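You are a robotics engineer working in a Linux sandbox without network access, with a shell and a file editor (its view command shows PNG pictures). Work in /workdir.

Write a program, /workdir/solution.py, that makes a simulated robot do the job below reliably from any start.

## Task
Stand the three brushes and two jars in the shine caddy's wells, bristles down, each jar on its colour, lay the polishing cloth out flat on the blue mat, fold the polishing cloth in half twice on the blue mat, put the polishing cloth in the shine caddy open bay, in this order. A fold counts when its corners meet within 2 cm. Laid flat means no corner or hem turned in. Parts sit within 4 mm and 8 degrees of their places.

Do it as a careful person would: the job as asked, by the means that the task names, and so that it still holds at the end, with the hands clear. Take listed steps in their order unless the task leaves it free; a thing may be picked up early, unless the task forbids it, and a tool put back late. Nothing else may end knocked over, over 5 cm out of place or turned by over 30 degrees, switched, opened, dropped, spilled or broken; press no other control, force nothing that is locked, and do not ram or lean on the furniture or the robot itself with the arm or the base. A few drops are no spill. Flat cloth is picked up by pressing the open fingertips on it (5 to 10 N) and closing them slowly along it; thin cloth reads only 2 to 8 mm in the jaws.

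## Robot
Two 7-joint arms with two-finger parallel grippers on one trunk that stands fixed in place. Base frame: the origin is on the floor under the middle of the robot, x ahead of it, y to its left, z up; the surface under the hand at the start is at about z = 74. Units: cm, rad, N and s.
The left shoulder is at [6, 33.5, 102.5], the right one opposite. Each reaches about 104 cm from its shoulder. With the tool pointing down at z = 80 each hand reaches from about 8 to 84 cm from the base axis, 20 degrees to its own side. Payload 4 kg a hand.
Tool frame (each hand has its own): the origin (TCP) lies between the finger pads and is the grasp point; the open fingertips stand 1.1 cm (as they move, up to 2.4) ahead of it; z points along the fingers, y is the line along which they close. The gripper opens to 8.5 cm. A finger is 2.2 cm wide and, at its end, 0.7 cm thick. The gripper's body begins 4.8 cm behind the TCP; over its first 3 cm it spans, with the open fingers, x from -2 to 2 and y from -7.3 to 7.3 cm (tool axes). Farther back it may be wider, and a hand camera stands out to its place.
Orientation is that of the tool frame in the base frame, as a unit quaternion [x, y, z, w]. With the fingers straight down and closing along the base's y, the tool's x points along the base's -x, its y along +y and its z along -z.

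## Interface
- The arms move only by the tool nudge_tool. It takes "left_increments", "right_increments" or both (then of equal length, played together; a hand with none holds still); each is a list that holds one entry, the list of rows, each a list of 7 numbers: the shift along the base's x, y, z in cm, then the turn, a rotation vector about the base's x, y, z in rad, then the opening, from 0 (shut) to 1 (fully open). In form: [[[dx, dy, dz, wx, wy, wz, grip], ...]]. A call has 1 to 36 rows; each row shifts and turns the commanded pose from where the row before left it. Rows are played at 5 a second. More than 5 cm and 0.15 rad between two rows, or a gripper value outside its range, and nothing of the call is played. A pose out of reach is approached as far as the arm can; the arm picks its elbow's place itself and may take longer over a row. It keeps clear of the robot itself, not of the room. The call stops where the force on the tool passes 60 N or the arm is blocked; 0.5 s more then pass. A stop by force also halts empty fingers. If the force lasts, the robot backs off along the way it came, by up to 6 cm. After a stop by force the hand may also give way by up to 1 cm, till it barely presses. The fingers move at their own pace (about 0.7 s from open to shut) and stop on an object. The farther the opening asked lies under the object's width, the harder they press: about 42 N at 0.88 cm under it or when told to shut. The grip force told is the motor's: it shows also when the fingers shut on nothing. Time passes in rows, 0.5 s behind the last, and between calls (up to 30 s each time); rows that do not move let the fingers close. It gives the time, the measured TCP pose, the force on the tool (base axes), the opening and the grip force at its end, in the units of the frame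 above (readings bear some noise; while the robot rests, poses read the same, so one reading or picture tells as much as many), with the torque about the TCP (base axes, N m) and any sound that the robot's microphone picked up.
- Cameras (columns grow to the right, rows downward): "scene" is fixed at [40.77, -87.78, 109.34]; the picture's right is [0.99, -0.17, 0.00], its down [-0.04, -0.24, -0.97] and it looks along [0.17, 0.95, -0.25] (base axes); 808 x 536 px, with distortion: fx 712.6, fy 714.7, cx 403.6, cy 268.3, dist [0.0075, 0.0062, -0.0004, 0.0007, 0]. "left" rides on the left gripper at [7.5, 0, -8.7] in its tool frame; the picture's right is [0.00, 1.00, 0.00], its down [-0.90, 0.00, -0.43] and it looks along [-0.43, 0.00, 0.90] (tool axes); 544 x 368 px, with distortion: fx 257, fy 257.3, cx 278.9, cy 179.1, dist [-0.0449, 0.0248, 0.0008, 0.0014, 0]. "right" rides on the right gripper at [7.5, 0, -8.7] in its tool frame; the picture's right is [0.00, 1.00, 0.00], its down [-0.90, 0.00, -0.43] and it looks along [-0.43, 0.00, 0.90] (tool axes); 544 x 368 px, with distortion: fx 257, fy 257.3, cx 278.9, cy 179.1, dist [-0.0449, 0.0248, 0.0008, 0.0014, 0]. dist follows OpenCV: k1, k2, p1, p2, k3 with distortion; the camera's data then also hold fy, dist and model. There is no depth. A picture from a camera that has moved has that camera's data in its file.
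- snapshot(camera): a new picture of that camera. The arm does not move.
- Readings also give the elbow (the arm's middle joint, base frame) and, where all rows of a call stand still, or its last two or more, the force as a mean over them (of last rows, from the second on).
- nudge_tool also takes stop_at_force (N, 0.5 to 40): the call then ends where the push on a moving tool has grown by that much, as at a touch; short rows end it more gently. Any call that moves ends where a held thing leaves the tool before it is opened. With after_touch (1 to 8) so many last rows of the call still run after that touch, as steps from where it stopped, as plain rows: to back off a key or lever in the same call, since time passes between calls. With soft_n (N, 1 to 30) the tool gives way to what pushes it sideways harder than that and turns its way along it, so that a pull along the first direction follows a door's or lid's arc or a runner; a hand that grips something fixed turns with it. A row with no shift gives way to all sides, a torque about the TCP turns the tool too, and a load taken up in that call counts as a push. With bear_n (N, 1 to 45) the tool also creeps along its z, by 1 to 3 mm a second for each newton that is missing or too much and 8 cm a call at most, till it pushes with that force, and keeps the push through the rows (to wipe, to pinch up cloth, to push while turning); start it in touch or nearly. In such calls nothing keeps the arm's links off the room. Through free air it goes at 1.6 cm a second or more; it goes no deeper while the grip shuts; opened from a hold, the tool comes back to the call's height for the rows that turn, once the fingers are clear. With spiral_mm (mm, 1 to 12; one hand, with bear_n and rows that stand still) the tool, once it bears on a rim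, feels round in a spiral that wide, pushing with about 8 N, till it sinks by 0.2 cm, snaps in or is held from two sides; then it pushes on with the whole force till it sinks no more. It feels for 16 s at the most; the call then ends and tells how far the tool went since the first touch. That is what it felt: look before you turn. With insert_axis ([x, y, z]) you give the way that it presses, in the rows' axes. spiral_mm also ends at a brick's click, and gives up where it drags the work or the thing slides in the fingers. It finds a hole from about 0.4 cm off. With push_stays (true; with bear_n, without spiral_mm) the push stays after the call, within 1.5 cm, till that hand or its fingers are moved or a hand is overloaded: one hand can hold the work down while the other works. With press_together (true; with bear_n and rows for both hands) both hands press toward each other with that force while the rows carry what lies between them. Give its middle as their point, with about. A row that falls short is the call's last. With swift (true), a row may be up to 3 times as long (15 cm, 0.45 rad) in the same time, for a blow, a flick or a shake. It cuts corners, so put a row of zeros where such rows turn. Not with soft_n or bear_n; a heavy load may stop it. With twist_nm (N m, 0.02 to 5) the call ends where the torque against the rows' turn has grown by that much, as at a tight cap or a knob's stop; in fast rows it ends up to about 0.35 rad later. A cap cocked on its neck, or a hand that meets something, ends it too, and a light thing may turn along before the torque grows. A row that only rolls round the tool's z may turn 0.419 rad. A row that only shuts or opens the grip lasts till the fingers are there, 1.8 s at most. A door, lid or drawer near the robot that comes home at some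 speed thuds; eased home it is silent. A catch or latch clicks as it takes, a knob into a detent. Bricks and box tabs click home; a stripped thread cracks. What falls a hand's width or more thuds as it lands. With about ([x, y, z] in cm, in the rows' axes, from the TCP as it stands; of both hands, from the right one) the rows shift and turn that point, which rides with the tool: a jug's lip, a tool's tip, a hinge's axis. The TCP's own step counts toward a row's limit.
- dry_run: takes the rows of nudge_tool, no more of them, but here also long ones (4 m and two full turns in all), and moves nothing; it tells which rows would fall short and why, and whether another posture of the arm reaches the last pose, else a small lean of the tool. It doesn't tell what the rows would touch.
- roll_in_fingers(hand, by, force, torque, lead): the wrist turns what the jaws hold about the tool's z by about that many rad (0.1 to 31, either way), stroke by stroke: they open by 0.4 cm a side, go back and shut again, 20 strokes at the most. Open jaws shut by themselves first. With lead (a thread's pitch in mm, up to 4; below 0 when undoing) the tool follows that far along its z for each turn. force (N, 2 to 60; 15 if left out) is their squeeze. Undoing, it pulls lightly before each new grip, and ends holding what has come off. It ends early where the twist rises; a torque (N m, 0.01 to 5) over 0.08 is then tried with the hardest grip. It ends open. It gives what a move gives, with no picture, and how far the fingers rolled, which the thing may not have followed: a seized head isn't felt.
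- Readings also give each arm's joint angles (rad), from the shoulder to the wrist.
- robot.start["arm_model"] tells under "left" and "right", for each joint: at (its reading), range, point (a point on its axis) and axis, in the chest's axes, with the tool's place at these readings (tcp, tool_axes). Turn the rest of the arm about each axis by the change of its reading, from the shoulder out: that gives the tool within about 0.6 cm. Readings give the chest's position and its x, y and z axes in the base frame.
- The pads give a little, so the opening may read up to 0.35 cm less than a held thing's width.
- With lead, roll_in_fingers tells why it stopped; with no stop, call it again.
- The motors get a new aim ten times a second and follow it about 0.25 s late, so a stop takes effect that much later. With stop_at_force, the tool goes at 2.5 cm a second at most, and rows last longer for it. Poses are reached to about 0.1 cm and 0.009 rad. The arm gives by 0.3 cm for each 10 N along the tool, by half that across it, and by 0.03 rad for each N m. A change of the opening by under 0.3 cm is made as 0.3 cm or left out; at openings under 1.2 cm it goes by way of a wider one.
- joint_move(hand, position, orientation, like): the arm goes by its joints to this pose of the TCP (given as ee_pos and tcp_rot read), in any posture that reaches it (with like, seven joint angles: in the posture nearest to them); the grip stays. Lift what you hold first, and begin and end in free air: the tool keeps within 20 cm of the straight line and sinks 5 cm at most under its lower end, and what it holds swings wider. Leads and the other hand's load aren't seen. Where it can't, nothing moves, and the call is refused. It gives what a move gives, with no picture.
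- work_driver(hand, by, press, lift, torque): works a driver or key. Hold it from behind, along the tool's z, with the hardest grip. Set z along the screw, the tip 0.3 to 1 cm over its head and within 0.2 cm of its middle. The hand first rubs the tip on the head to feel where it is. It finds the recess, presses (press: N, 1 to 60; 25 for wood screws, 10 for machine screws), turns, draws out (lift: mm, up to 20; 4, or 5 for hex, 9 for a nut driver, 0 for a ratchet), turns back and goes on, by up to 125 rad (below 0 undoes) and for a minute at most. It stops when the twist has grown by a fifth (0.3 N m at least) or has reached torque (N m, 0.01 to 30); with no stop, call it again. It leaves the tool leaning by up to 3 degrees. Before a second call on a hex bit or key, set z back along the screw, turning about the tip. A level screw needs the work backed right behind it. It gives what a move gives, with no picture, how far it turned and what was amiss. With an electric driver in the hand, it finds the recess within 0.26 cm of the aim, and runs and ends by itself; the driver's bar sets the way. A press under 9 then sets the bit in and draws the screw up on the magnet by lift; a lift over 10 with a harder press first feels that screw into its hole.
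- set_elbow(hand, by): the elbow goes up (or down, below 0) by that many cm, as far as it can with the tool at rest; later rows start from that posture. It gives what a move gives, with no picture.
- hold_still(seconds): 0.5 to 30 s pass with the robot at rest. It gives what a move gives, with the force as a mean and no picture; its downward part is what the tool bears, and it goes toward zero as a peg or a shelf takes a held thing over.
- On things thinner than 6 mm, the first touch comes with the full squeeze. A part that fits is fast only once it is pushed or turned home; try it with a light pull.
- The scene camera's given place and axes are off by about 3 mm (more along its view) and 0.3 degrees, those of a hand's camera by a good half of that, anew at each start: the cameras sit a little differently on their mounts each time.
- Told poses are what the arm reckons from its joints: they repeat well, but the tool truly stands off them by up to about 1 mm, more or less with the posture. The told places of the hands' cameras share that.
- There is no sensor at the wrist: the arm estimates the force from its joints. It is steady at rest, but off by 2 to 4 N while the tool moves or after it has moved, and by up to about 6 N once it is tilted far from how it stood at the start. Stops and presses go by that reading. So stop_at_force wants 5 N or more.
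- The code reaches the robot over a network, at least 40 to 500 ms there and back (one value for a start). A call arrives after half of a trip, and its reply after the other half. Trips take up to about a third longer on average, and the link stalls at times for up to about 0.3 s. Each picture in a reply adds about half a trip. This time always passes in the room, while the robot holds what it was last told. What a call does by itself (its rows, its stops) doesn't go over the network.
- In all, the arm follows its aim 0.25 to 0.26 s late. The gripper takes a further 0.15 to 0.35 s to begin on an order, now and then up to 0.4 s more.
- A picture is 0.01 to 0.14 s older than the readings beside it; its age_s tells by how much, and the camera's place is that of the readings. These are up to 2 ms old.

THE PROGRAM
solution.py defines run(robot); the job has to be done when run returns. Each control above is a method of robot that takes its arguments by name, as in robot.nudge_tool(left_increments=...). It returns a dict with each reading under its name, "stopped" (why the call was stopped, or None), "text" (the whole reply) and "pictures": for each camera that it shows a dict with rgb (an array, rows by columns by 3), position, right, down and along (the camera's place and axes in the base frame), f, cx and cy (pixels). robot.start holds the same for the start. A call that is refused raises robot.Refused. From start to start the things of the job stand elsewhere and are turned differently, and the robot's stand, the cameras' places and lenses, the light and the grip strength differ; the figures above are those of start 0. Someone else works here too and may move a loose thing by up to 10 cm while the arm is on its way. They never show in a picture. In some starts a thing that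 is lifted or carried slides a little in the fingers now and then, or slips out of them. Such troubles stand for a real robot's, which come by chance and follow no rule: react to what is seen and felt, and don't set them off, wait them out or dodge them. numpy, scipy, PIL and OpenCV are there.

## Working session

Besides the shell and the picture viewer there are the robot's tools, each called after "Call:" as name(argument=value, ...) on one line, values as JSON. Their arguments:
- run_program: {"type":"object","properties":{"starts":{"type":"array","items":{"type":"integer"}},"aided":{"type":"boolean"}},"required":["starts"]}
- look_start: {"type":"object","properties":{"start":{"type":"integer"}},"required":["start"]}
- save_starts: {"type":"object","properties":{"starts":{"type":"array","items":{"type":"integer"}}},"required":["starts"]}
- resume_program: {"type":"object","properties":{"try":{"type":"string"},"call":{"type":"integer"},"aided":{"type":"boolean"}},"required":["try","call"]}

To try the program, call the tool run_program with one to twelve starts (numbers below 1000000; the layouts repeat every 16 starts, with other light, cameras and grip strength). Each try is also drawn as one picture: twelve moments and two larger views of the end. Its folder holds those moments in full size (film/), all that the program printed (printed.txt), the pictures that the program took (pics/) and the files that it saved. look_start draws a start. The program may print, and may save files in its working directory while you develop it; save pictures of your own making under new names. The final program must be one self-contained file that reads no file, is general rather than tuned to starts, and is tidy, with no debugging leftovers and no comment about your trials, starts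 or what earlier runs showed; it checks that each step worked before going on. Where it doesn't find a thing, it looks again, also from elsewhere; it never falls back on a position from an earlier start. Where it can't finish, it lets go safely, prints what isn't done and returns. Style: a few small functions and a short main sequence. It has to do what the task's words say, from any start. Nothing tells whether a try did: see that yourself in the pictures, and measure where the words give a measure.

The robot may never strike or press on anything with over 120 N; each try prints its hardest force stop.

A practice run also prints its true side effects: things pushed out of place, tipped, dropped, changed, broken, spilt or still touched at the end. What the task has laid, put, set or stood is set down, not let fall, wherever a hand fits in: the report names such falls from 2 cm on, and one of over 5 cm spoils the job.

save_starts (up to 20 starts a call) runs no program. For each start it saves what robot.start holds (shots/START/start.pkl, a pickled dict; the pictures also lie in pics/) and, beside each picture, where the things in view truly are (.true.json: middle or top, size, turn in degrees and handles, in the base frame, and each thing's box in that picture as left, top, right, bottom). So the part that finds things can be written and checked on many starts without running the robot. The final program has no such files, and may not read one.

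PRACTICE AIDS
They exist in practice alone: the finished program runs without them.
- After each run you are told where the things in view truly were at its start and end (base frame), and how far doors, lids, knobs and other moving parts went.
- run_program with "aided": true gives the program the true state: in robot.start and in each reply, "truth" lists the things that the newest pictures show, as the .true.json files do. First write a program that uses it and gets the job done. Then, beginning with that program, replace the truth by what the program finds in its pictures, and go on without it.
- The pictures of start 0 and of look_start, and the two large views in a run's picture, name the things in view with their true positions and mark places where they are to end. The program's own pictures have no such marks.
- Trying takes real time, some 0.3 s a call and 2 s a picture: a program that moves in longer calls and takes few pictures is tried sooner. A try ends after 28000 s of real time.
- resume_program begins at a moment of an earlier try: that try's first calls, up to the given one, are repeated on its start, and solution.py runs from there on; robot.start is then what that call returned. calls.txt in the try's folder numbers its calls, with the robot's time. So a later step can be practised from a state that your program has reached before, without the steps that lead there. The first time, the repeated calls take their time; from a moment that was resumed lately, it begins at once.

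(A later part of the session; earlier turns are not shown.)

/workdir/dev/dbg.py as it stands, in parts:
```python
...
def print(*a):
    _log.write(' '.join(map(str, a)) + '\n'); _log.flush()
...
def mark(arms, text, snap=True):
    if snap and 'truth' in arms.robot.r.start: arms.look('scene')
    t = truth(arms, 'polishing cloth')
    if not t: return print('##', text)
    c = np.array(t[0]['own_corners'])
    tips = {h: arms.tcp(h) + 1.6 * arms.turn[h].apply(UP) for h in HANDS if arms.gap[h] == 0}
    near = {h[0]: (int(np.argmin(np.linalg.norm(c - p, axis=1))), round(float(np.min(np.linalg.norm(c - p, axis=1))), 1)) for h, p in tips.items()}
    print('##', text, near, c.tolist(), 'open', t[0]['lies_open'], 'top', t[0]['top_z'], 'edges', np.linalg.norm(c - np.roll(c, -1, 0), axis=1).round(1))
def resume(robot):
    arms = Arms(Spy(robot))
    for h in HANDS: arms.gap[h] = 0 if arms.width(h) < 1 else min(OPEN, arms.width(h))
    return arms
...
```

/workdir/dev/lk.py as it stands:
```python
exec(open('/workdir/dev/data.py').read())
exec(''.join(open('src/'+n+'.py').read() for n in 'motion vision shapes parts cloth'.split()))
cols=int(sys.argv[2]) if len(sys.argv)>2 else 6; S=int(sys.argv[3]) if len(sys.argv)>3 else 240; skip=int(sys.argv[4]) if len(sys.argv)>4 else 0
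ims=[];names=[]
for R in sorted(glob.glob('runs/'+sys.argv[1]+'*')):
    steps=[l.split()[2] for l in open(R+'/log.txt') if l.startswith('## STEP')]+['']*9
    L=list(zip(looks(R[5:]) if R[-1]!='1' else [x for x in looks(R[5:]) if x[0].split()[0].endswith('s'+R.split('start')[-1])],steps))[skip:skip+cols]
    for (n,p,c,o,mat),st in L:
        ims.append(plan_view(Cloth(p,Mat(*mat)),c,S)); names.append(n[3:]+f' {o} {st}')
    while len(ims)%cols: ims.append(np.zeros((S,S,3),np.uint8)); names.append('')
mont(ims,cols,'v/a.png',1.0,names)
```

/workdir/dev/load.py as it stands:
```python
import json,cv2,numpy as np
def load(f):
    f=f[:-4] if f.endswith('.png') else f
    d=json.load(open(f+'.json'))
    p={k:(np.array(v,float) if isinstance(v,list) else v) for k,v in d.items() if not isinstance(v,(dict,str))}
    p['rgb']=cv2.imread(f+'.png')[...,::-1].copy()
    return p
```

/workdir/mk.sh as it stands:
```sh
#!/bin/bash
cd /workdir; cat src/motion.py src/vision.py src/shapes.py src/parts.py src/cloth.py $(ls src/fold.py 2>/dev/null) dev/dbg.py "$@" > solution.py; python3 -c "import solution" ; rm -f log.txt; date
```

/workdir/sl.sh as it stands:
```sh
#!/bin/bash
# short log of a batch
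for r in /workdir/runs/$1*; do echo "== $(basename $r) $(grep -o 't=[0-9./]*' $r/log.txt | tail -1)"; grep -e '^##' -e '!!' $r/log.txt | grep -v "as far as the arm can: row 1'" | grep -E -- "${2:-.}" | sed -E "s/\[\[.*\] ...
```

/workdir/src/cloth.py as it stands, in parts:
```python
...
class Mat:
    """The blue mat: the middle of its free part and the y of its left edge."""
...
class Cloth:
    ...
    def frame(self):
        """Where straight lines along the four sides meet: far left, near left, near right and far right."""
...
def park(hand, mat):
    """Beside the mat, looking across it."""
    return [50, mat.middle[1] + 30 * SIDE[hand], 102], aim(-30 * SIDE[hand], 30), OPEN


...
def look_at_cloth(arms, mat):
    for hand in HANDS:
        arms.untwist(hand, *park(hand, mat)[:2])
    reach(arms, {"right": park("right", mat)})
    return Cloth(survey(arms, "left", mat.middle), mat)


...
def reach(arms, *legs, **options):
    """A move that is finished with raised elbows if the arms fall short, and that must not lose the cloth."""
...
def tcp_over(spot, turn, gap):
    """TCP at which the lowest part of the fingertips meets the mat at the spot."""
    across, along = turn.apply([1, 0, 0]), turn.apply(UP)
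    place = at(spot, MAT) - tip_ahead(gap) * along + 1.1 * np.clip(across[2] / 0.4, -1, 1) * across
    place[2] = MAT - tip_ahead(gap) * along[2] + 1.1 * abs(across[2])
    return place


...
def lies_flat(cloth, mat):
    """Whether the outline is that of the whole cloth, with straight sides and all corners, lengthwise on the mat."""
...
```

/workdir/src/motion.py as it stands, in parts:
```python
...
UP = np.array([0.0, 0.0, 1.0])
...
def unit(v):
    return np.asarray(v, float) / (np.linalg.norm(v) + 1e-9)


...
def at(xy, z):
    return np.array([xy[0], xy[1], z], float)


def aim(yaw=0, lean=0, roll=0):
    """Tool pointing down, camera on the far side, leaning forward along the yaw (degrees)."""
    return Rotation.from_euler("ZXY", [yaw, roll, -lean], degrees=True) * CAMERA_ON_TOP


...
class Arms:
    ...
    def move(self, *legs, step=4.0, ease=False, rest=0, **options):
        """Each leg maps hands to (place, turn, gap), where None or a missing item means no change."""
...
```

View /workdir/v/a.png

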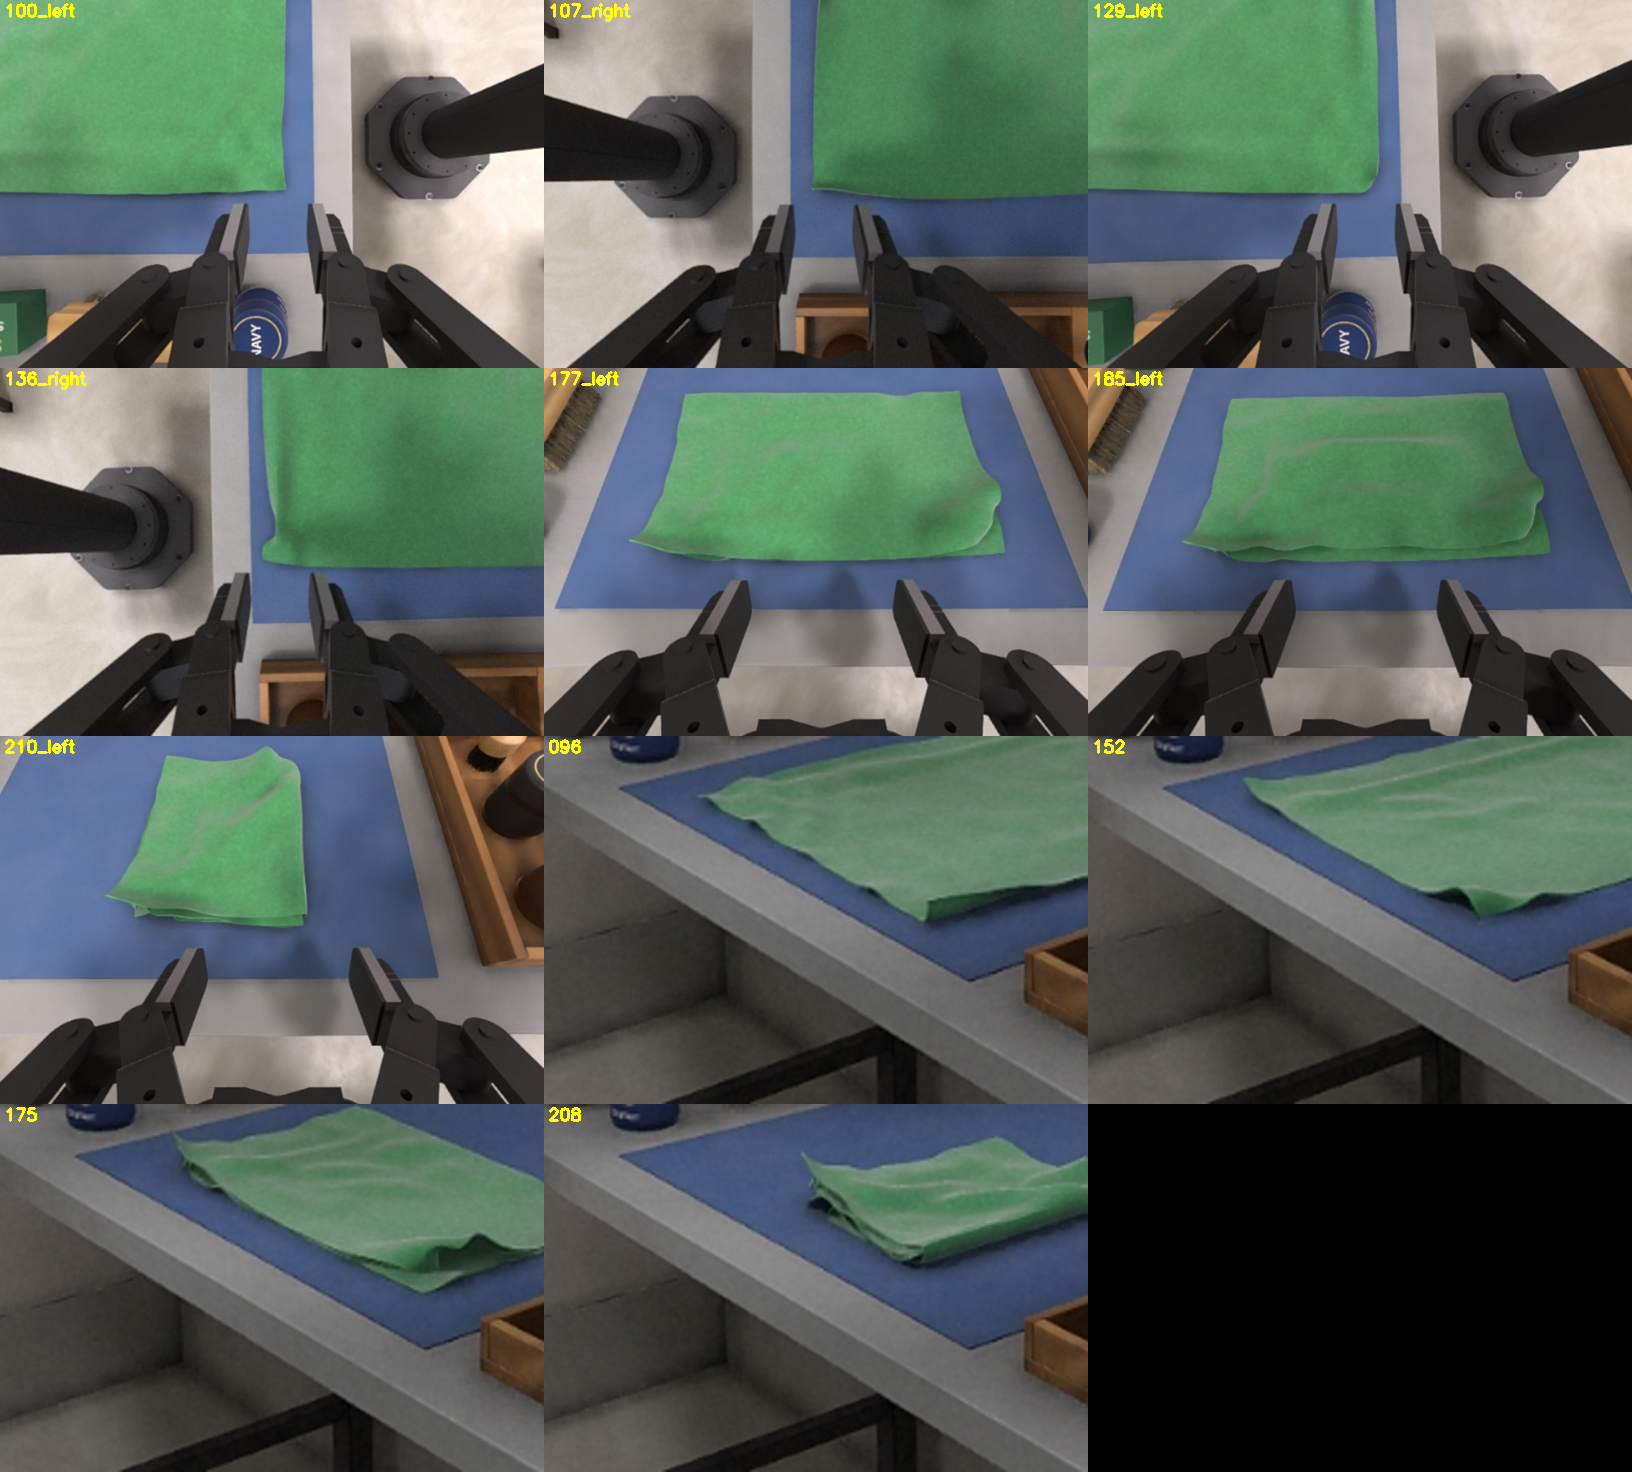

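```bash
cd /workdir && cat > dev/e24.py <<'EOF'
def pat(arms, hand, spots, way, turn, slide):
    legs = []
    for s in spots:
        p = tcp_over(s, turn, 0)
        legs += [{hand: (p + at(-slide * way, 2.2), turn, 0)}, {hand: (p + at(-slide * way * 0.6, 1.0),)}, {hand: (p + 0.0 * UP,)}, {hand: (p + 0.0 * UP,)}, {hand: (p + 2.5 * UP,)}]
    arms.move({hand: (tcp_over(spots[0], turn, 0) + 6 * UP, turn, 0)})
    arms.move(*legs, step=0.8)
    arms.move({hand: (arms.place[hand] + 8 * UP, None, 4)})
def see(arms, mat, name):
    cloth = look_at_cloth(arms, mat); mark(arms, 'look'); print('## STEP', name); lies_flat(cloth, mat)
    return cloth
def run(robot):
    arms = resume(robot)
    mat = Mat([70.9, 2.7], 20.6)
    print('## mat', mat.middle, mat.left)
    cloth = see(arms, mat, 'start')
    fl, nl, nr, fr = cloth.frame()
    mid = (fl + nl + nr + fr) / 4
    way = unit(nl - mid)
    pat(arms, 'left', [nl - d * way for d in (3.5, 2.0, 0.7)], way, aim(0, 5), 1.0)
    reach(arms, {'left': park('left', mat)})
    way = unit(fr - mid)
    pat(arms, 'right', [fr - d * way for d in (3.5, 2.0, 0.7)], way, aim(10, 25), 0.0)
    cloth = see(arms, mat, 'corners')
    fl, nl, nr, fr = cloth.frame()
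    reach(arms, {'left': park('left', mat)})
    way = unit(nl - fl)
    pat(arms, 'right', [nr + s * (nl - nr) - 0.5 * way for s in (0.05, 0.25, 0.45, 0.65)], way, aim(0, 5), 2.0)
    cloth = see(arms, mat, 'ridge')
EOF
./mk.sh dev/e24.py
```

```text
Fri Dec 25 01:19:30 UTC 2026
```

Call:
resume_program(try="048_start8", call=111, aided=true)

```text
start 8: the program ran to its end; ended at 252 s after 24 calls; force stops 0; side effects: none; picture: runs/055_start8/film.png
truly, at the start (base frame, cm): black cream jar middle [65.2, -23.6, 76.9], turned 0.0 degrees; brown cream jar middle [57.4, -23.6, 76.9], turned 0.0 degrees; dauber brush middle [71.8, -23.3, 78.7], turned -90.0 degrees; dauber brush middle [71.8, -31.3, 78.7], turned -90.0 degrees; shine brush middle [61.2, -31.3, 76.8], turned 0.0 degrees; polishing cloth middle [79.1, 1.2, 75.9], its own corners [[70.7, 7.0, 74.2], [70.1, -1.2, 74.4], [86.1, 0.7, 74.2], [85.0, 12.5, 74.4]], 33% lying open; blue mat top [70.8, 3.0, 74.1], turned -90.0 degrees; shine caddy open bay top [64.3, -27.3, 74.8], turned 0.0 degrees; navy cream jar middle [57.3, 26.3, 76.1], turned -90.0 degrees; spacer middle [55.8, -46.8, 75.7], turned -90.0 degrees; thumb nut middle [55.8, -41.2, 74.7], turned -90.0 degrees; spacer middle [62.0, -46.8, 75.7], turned -90.0 degrees; thumb nut middle [62.0, -41.2, 74.7], turned -90.0 degrees; suede brush middle [68.3, 26.3, 76.0], turned -2.0 degrees; sole brush middle [56.3, -56.5, 76.0], turned -88.0 degrees; spacer middle [68.2, -46.8, 75.7], turned -90.0 degrees
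truly, at the end (base frame, cm): black cream jar middle [65.2, -23.6, 76.9], turned 0.0 degrees; brown cream jar middle [57.4, -23.6, 76.9], turned 0.0 degrees; dauber brush middle [71.8, -23.3, 78.7], turned -90.0 degrees; dauber brush middle [71.8, -31.3, 78.7], turned -90.0 degrees; shine brush middle [61.2, -31.3, 76.8], turned 0.0 degrees; polishing cloth middle [66.2, 4.7, 74.3], its own corners [[52.4, -7.8, 74.2], [81.7, -8.0, 74.8], [82.4, 17.2, 74.2], [50.0, 17.3, 74.7]], 98% lying open; blue mat top [70.8, 3.0, 74.1], turned -90.0 degrees; shine caddy open bay top [64.3, -27.3, 74.8], turned 0.0 degrees; thumb nut middle [55.8, -41.2, 74.7], turned -90.0 degrees; thumb nut middle [62.0, -41.2, 74.7], turned -90.0 degrees; spacer middle [55.8, -46.8, 75.7], turned -90.0 degrees; spacer middle [62.0, -46.8, 75.7], turned -90.0 degrees; thumb nut middle [68.2, -41.2, 74.7], turned -90.0 degrees; shine caddy middle [71.0, -27.3, 75.4], turned 0.0 degrees; spacer middle [68.2, -46.8, 75.7], turned -90.0 degrees; navy cream jar middle [57.3, 26.3, 76.1], turned -90.0 degrees
truly, parts that move: brown carton right bottom flap turns from 90 (shut) to 0 (open) degrees: -0 at the start, -0 to -0 on the way, -0 at the end; brown carton right wall turns from 90 (shut) to 0 (open) degrees: 2 at the start, 2 to 2 on the way, 2 at the end; brown carton back bottom flap turns from 90 (shut) to 0 (open) degrees: 0 at the start, 0 to 0 on the way, 0 at the end; brown carton back wall turns from 90 (shut) to 0 (open) degrees: 178 at the start, 178 to 178 on the way, 178 at the end; brown carton right top flap turns from 90 (shut) to 0 (open) degrees: -0 at the start, -0 to -0 on the way, -0 at the end
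```

```bash
cd /workdir; ./sl.sh '055' . 1800; python3 dev/lk.py '055' 3 480
```

```text
== 055_start8 t=251.6/68
mat [70.9 2.7] 20.6;look o0.95 ;STEP start;flat? [70. 3.] [31.8 26. 31.2 25.2] [0.1 1. 0.1 0.5] 0.3 -1.4 803;look o0.98 ;STEP corners;flat? [67.8 4.6] [32.7 26. 31.2 25.3] [0.1 0.4 0.1 0.8] 0.2 1.4 818;look o0.98 ;STEP ridge;flat? [66.7 4.5] [33. 25.7 31.5 25.1] [0.2 0.4 0.1 0.7] 0.2 2.6 817;
```

View /workdir/v/a.png

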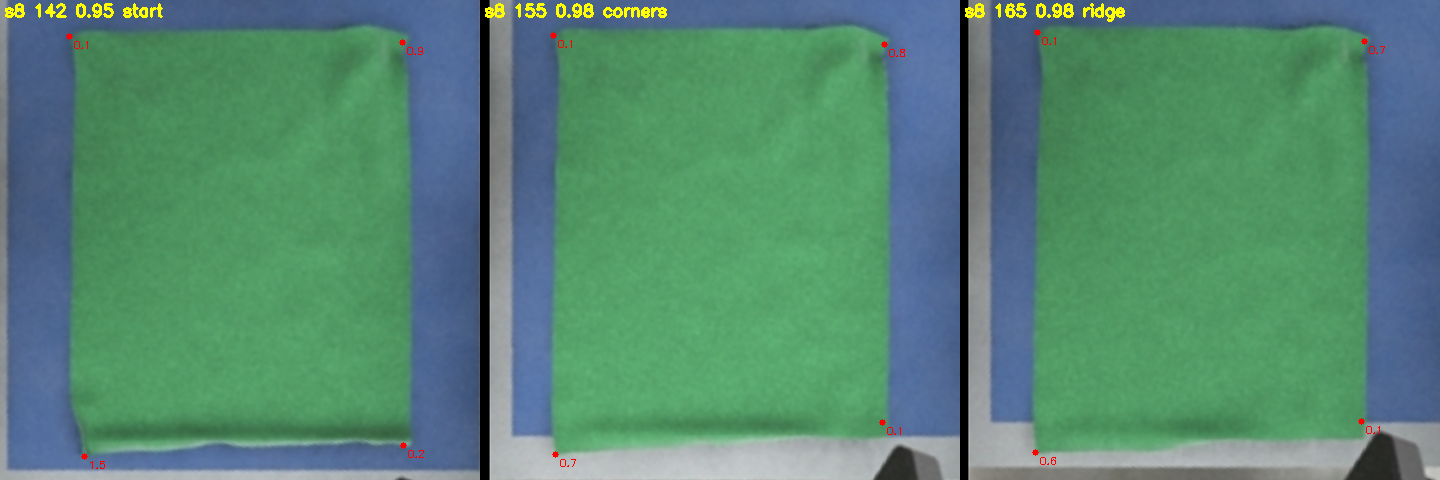

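```bash
cd /workdir && ./sl.sh 047 'look|STEP|trouble|FAIL|edge|trailed|diagonal' 600; sed -n '/    def flaws/,/^def /p' dev/cloth_v4.py | head -20; python3 dev/sel.py 046 'trailed|hand side|laid diag' 8 8 230
```

```text
== 047_start0 t=370.5/849
look o0.34 ;trailed 29.6 flaws 1.21 {l:3, 2.0} o0.25 ;diagonal 39.0 {l:3, 2.0, r:1, 1.6} o0.17 ;laid diagonal {l:3, 2.1, r:1, 1.7} o0.42 ;hand side [72. -0.3] 0.23 {l:3, 2.1} o0.48 ;took side {l:3, 2.1, r:2, 1.3} o0.47 ;edge 26.4 {l:3, 2.1, r:2, 1.3} o0.1 ;hanging {l:3, 2.1, r:2, 1.2} o0.1 ;laid sideways {l:3, 2.1, r:2, 1.2} o0.76 ;look o0.84 ;took near 19.3 w 0.25 0.25 {l:1, 1.3, r:2, 3.1} o0.85 ;hanging 20.9 {l:1, 1.3, r:2, 2.6} o0.08 ;laid near {l:1, 1.4, r:2, 2.8} o0.88 ;look o0.91 ;took near 20.2 w 0.19 0.28 {l:1, 1.1, r:2, 2.7} o0.87 ;hanging 20.7 {l:1, 1.2, r:2, 2.9} o0.1 ;laid near {l:

== 047_start2 t=616.9/1712
look o0.26 ;trailed 29.6 flaws 0.86 {r:2, 6.0} o0.29 ;diagonal 29.2 {l:0, 6.3, r:2, 5.9} o0.14 ;trailed 29.7 flaws 0.28 {l:0, 6.5} o0.29 ;diagonal 35.3 {l:0, 6.6, r:2, 1.0} o0.14 ;trailed 32.3 flaws 0.62 {r:2, 1.0} o0.22 ;diagonal 36.0 {l:0, 3.2, r:2, 0.9} o0.12 ;trailed 28.2 flaws 1.00 {l:0, 3.3} o0.25 ;diagonal 35.3 {l:0, 3.1, r:2, 2.0} o0.12 ;trouble the cloth does not open;look o0.25 ;trailed 33.5 flaws 1.01 {r:1, 2.8} o0.36 ;diagonal 34.2 {l:3, 2.7, r:1, 2.8} o0.18 ;trailed 27.7 flaws 0.54 {l:3, 2.9} o0.36 ;diagonal 32.4 {l:3, 3.0, r:1, 4.9} o0.14 ;trailed 32.5 flaws 1.15 {r:1, 4.9} o0.27

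== 047_start3 t=602.6/1672
look o0.27 ;trailed 29.3 flaws 1.13 {r:2, 4.5} o0.21 ;diagonal 27.0 {l:3, 8.4, r:2, 3.4} o0.13 ;trailed 26.7 flaws 0.95 {l:3, 8.2} o0.33 ;diagonal 33.4 {l:3, 8.8, r:2, 1.2} o0.14 ;trailed 34.6 flaws 0.57 {r:2, 1.2} o0.4 ;diagonal 40.8 {l:0, 1.9, r:2, 1.1} o0.15 ;laid diagonal {l:0, 2.0, r:2, 1.0} o0.44 ;hand side [75.2 9.1] 0.57 {l:0, 2.0} o0.53 ;took side {l:0, 2.0, r:1, 1.8} o0.51 ;edge 26.6 {l:0, 2.0, r:1, 1.8} o0.12 ;hanging {l:0, 2.1, r:1, 1.8} o0.11 ;laid sideways {l:0, 2.0, r:1, 1.8} o0.43 ;look o0.48 ;trailed 25.7 flaws 1.63 {l:2, 1.6} o0.25 ;diagonal 36.4 {l:2, 1.6, r:0, 2.3} o0.16 ;t

== 047_start5 t=504.8/1325
look o0.27 ;trailed 27.2 flaws 1.53 {l:0, 2.4} o0.28 ;diagonal 31.8 {l:0, 2.3, r:2, 3.1} o0.16 ;trailed 28.9 flaws 1.70 {r:2, 3.3} o0.24 ;diagonal 32.0 {l:0, 1.5, r:2, 3.2} o0.17 ;trailed 29.1 flaws 0.85 {l:0, 1.6} o0.28 ;diagonal 34.9 {l:0, 1.5, r:2, 1.2} o0.16 ;trailed 30.2 flaws 1.40 {r:2, 1.2} o0.26 ;diagonal 33.5 {l:0, 1.8, r:2, 1.2} o0.15 ;trouble the cloth does not open;look o0.23 ;trailed 27.5 flaws 1.81 {l:1, 2.8} o0.28 ;trouble the cloth slipped out of the fingers;look o0.3 ;trailed 24.5 flaws 1.91 {l:3, 6.5} o0.25 ;diagonal 26.9 {l:3, 5.6, r:2, 1.3} o0.19 ;trailed 25.7 flaws 0.92 {r

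== 047_start7 t=350.3/852
look o0.27 ;trailed 28.9 flaws 0.32 {l:0, 2.9} o0.28 ;diagonal 38.2 {l:0, 2.8, r:2, 2.1} o0.15 ;laid diagonal {l:0, 2.9, r:2, 2.1} o0.35 ;hand side [68.1 -2.1] 0.67 {l:0, 2.9} o0.4 ;took side {l:0, 2.9, r:1, 1.1} o0.38 ;edge 26.0 {l:0, 2.8, r:1, 1.0} o0.13 ;hanging {l:0, 2.9, r:1, 0.9} o0.17 ;laid sideways {l:0, 2.9, r:1, 0.9} o0.34 ;look o0.38 ;trouble the hands cannot get there;look o0.31 ;trailed 20.4 flaws 1.17 {r:3, 1.5} o0.23 ;diagonal 23.5 {l:0, 5.0, r:3, 1.4} o0.18 ;trouble the hands cannot get there;look o0.32 ;trailed 34.5 flaws 1.53 {r:1, 1.2} o0.36 ;diagonal 37.5 {l:3, 2.5, r:1, 1.

== 047_start9 t=631.2/1811
look o0.28 ;trailed 29.3 flaws 0.43 {l:0, 2.0} o0.32 ;diagonal 37.2 {l:0, 1.9, r:2, 1.4} o0.11 ;laid diagonal {l:0, 2.0, r:2, 1.4} o0.32 ;hand side [70.2 0.2] 0.24 {l:0, 1.9} o0.41 ;took side {l:0, 1.9, r:1, 2.0} o0.37 ;edge 28.5 {l:0, 2.1, r:1, 3.0} o0.15 ;hanging {l:0, 2.0, r:1, 3.1} o0.14 ;laid sideways {l:0, 2.0, r:1, 3.1} o0.32 ;look o0.37 ;trailed 23.8 flaws 0.95 {l:2, 2.0} o0.23 ;diagonal 28.3 {l:2, 2.0, r:3, 5.9} o0.13 ;trailed 26.8 flaws 1.88 {r:3, 5.8} o0.22 ;diagonal 30.7 {l:1, 8.1, r:3, 5.7} o0.2 ;trailed 27.1 flaws 0.30 {l:1, 7.0} o0.25 ;diagonal 33.4 {l:1, 8.1, r:3, 2.6} o0.16 ;t

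    def flaws(self, tips):
        """How unlike a lone, square corner the cloth looks at these tips; about 0.3 for a true one."""
        shade = np.log(cv2.GaussianBlur(self.plan.rgb[..., 1].astype(np.float32) + 10, (0, 0), 1.3))
        lines = np.hypot(*np.gradient(shade, self.plan.cell)) * cv2.erode(self.mask.astype(np.uint8), disc(4))
        lines = cv2.dilate(cv2.blur(lines, (4, 4)), disc(35))
        shape = sum(np.abs(self.around(tips, radius).mean(-1) - 0.26) for radius in (1.5, 3.0, 4.5))
        return 3 * shape + self.plan.lookup(lines, tips)

    def corner(self, ahead, aside):
        return self.tip_along(np.array([ahead, aside], float))


def park(hand, mat):
```

View /workdir/v/a.png

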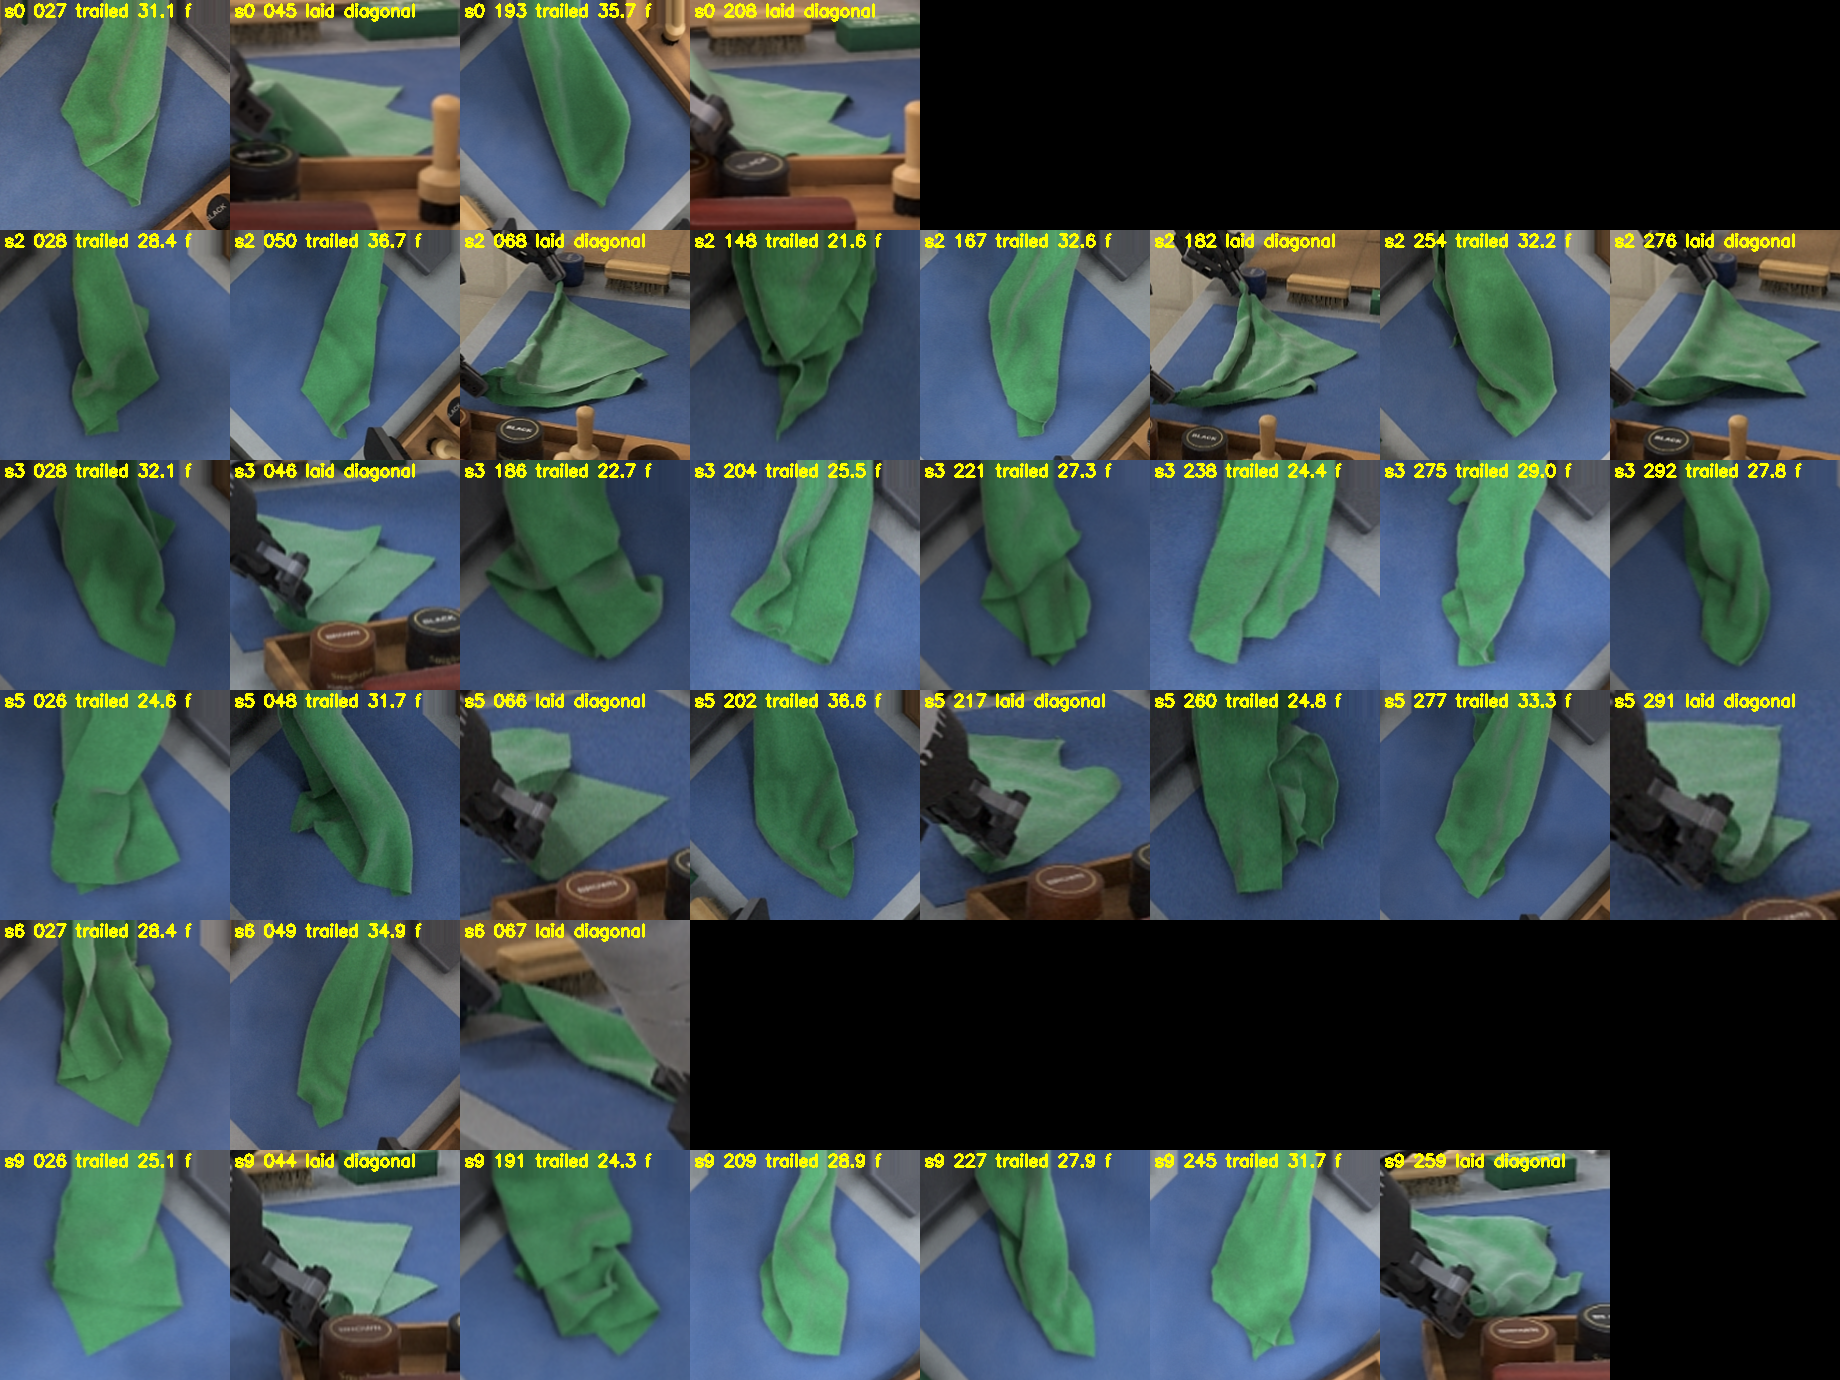

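```bash
cd /workdir && ls && ls src dev && wc -l src/*.py && cat mk.sh && cat src/motion.py
```

```text
crop.py
dev
lg.sh
mk.sh
mont.py
pics
pl.sh
r.sh
runs
shots
show.py
sl.sh
solution.py
src
start0
v
dev:
base.py
cad.py
cloth_v1.py
cloth_v2.py
cloth_v3.py
cloth_v4.py
cloth_v5.py
data.py
dbg.py
e1.py
e10.py
e11.py
e12.py
e13.py
e14.py
e15.py
e16.py
e17.py
e18.py
e19.py
e2.py
e20.py
e21.py
e22.py
e23.py
e24.py
e3.py
e4.py
e5.py
e6.py
e7.py
e8.py
e9.py
feat.py
lib.py
lk.py
load.py
p0.py
p1.py
p2.py
p3.py
plans.py
sel.py
t1.py
t2.py
t_corner.py
t_flat.py
t_v.py
tipped.json
u1.py
u2.py

src:
cloth.py
fold.py
motion.py
parts.py
shapes.py
vision.py
  369 src/cloth.py
  106 src/fold.py
  180 src/motion.py
  240 src/parts.py
  134 src/shapes.py
   74 src/vision.py
 1103 total
#!/bin/bash
cd /workdir; cat src/motion.py src/vision.py src/shapes.py src/parts.py src/cloth.py $(ls src/fold.py 2>/dev/null) dev/dbg.py "$@" > solution.py; python3 -c "import solution" ; rm -f log.txt; date
from collections import namedtuple

import cv2
import numpy as np
from scipy.optimize import least_squares
from scipy.spatial.transform import Rotation

HANDS = ("left", "right")
OTHER = {"left": "right", "right": "left"}
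SIDE = {"left": 1, "right": -1}
TABLE = 74.0
MAT = TABLE + 0.1
OPEN = 8.5
WRIST_TO_TCP = 30.95
WRIST_REACH = 71.5
CAMERA_ON_TOP = Rotation.from_quat([1, 0, 0, 0])
UP = np.array([0.0, 0.0, 1.0])
CAMERA = np.array([7.5, 0.0, -8.7])


class Failed(Exception):
    """A step did not work out."""


# ---------------------------------------------------------------- geometry

def unit(v):
    return np.asarray(v, float) / (np.linalg.norm(v) + 1e-9)


def heading(degrees):
    return np.array([np.cos(np.radians(degrees)), np.sin(np.radians(degrees))])


def bearing(v):
    return np.degrees(np.arctan2(v[1], v[0]))


def wrap(degrees, period=360):
    return (degrees + period / 2) % period - period / 2


def at(xy, z):
    return np.array([xy[0], xy[1], z], float)


def aim(yaw=0, lean=0, roll=0):
    """Tool pointing down, camera on the far side, leaning forward along the yaw (degrees)."""
    return Rotation.from_euler("ZXY", [yaw, roll, -lean], degrees=True) * CAMERA_ON_TOP


def angles(turn):
    yaw, roll, pitch = (turn * CAMERA_ON_TOP.inv()).as_euler("ZXY", degrees=True)
    return np.array([yaw, -pitch, roll])


def shoulder(hand):
    return np.array([6.0, 33.5 * SIDE[hand], 102.5])


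def reaches(hand, point, turn):
    wrist = point - WRIST_TO_TCP * turn.apply(UP)
    return np.linalg.norm(wrist - shoulder(hand)) < WRIST_REACH


def least_lean(hand, points, yaw, least=0):
    """The smallest lean with which the hand reaches all the points, or None."""
    for lean in range(least, 56):
        if all(reaches(hand, p, aim(yaw, lean)) for p in points):
            return lean
    return None


def tip_ahead(gap):
    """How far the fingertips stand ahead of the TCP at this opening."""
    return 2.4 - 1.3 * (gap / OPEN) ** 2


# ---------------------------------------------------------------- arms

class Arms:
    """Moves both hands along straight legs and keeps track of their commanded poses."""

    def __init__(self, robot):
        self.robot = robot
        self.reading = robot.start
        self.place, self.turn, self.gap = {}, {}, {}
        self.camera_shift = {hand: 0.0 for hand in HANDS}
        for hand in HANDS:
            self.sync(hand)
            self.gap[hand] = OPEN

    def sync(self, hand):
        self.place[hand] = self.tcp(hand)
        self.turn[hand] = Rotation.from_quat(self.reading[hand + "_tcp_rot"])

    def tcp(self, hand):
        return np.array(self.reading[hand + "_ee_pos"], float)

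    def width(self, hand):
        return self.reading[hand + "_finger_gap"]

    def force(self, hand):
        return np.array(self.reading[hand + "_ft_force"], float)

    def look(self, camera):
        picture = dict(self.robot.snapshot(camera=camera)["pictures"][camera])
        picture["position"] = np.array(picture["position"]) + self.camera_shift.get(camera, 0) * np.array(picture["right"])
        return picture

    def play(self, rows, **options):
        """Plays rows for one or both hands; True if all of them were played in full."""
        for first in range(0, len(next(iter(rows.values()))), 36):
            part = {hand: np.array(own[first:first + 36], float) for hand, own in rows.items()}
            self.reading = self.robot.nudge_tool(
                **{hand + "_increments": [own.tolist()] for hand, own in part.items()}, **options)
            cut = bool(self.reading["stopped"]) or "out of reach" in self.reading["text"]
            for hand, own in part.items():
                self.place[hand] = self.place[hand] + own[:, :3].sum(0)
                for row in own:
                    self.turn[hand] = Rotation.from_rotvec(row[3:6]) * self.turn[hand]
                self.gap[hand] = own[-1, 6] * OPEN
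                if cut or np.linalg.norm(self.place[hand] - self.tcp(hand)) > 0.8:
                    self.sync(hand)
            if cut:
                return False
        return True

    def move(self, *legs, step=4.0, ease=False, rest=0, **options):
        """Each leg maps hands to (place, turn, gap), where None or a missing item means no change."""
        hands = [hand for hand in HANDS if any(hand in leg for leg in legs)]
        now = {hand: (self.place[hand], self.turn[hand], self.gap[hand]) for hand in hands}
        rows = {hand: [] for hand in hands}
        for leg in legs:
            goal = {hand: [old if new is None else new for old, new in
                           zip(now[hand], [*leg.get(hand, ()), None, None, None])] for hand in hands}
            count = max(self.rows_needed(now[hand], goal[hand], step) for hand in hands)
            share = np.linspace(0, 1, int(np.ceil(count * (1.6 if ease else 1))) + 1)
            if ease:
                share = (1 - np.cos(np.pi * share)) / 2
            for hand in hands:
                rows[hand] += self.rows_between(now[hand], goal[hand], share)
            now = goal
        for hand in hands:
            rows[hand] += [[0] * 6 + [now[hand][2] / OPEN]] * rest
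        return self.play(rows, **options)

    @staticmethod
    def rows_needed(start, goal, step):
        yaw, lean, roll = np.abs(angles(goal[1]) - angles(start[1]))
        return max(1, np.linalg.norm(np.subtract(goal[0], start[0])) / step, (np.hypot(yaw, lean) + roll) / 8.2)

    @staticmethod
    def rows_between(start, goal, share):
        shifts = np.outer(np.diff(share), np.subtract(goal[0], start[0]))
        turns = [aim(*((1 - s) * angles(start[1]) + s * angles(goal[1]))) for s in share]
        return [[*shift, *(after * before.inv()).as_rotvec(), goal[2] / OPEN]
                for shift, before, after in zip(shifts, turns, turns[1:])]

    def raise_elbows(self, hands=HANDS):
        for hand in hands:
            self.reading = self.robot.set_elbow(hand=hand, by=30)

    def fell_short(self):
        return not self.reading["stopped"] or "blocked" in self.reading["text"]

    def untwist(self, hand, place, turn):
        """Brings an arm whose wrist has flipped over back to its usual posture, at a pose in free air."""
        joints = self.reading[hand + "_joint angles"]
        if abs(joints[4]) > 1.6 or abs(joints[6]) > 2.4:
            print("## untwist", hand, joints)
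            self.reading = self.robot.joint_move(hand=hand, position=list(place), orientation=turn.as_quat().tolist(),
                                                 like=[0, 0.5, 0, 1.7, 0, 0.6, 0])
            self.sync(hand)

    def turn_cameras_up(self):
        """Half a turn of each wrist, the way its joint allows, so that leaning lifts the camera."""
        self.play({hand: [[0, 0, 0, 0, 0, np.sign(self.reading[hand + "_joint angles"][6]) * SIDE[hand] * np.pi / 8, 1]] * 8
                   for hand in HANDS})
```

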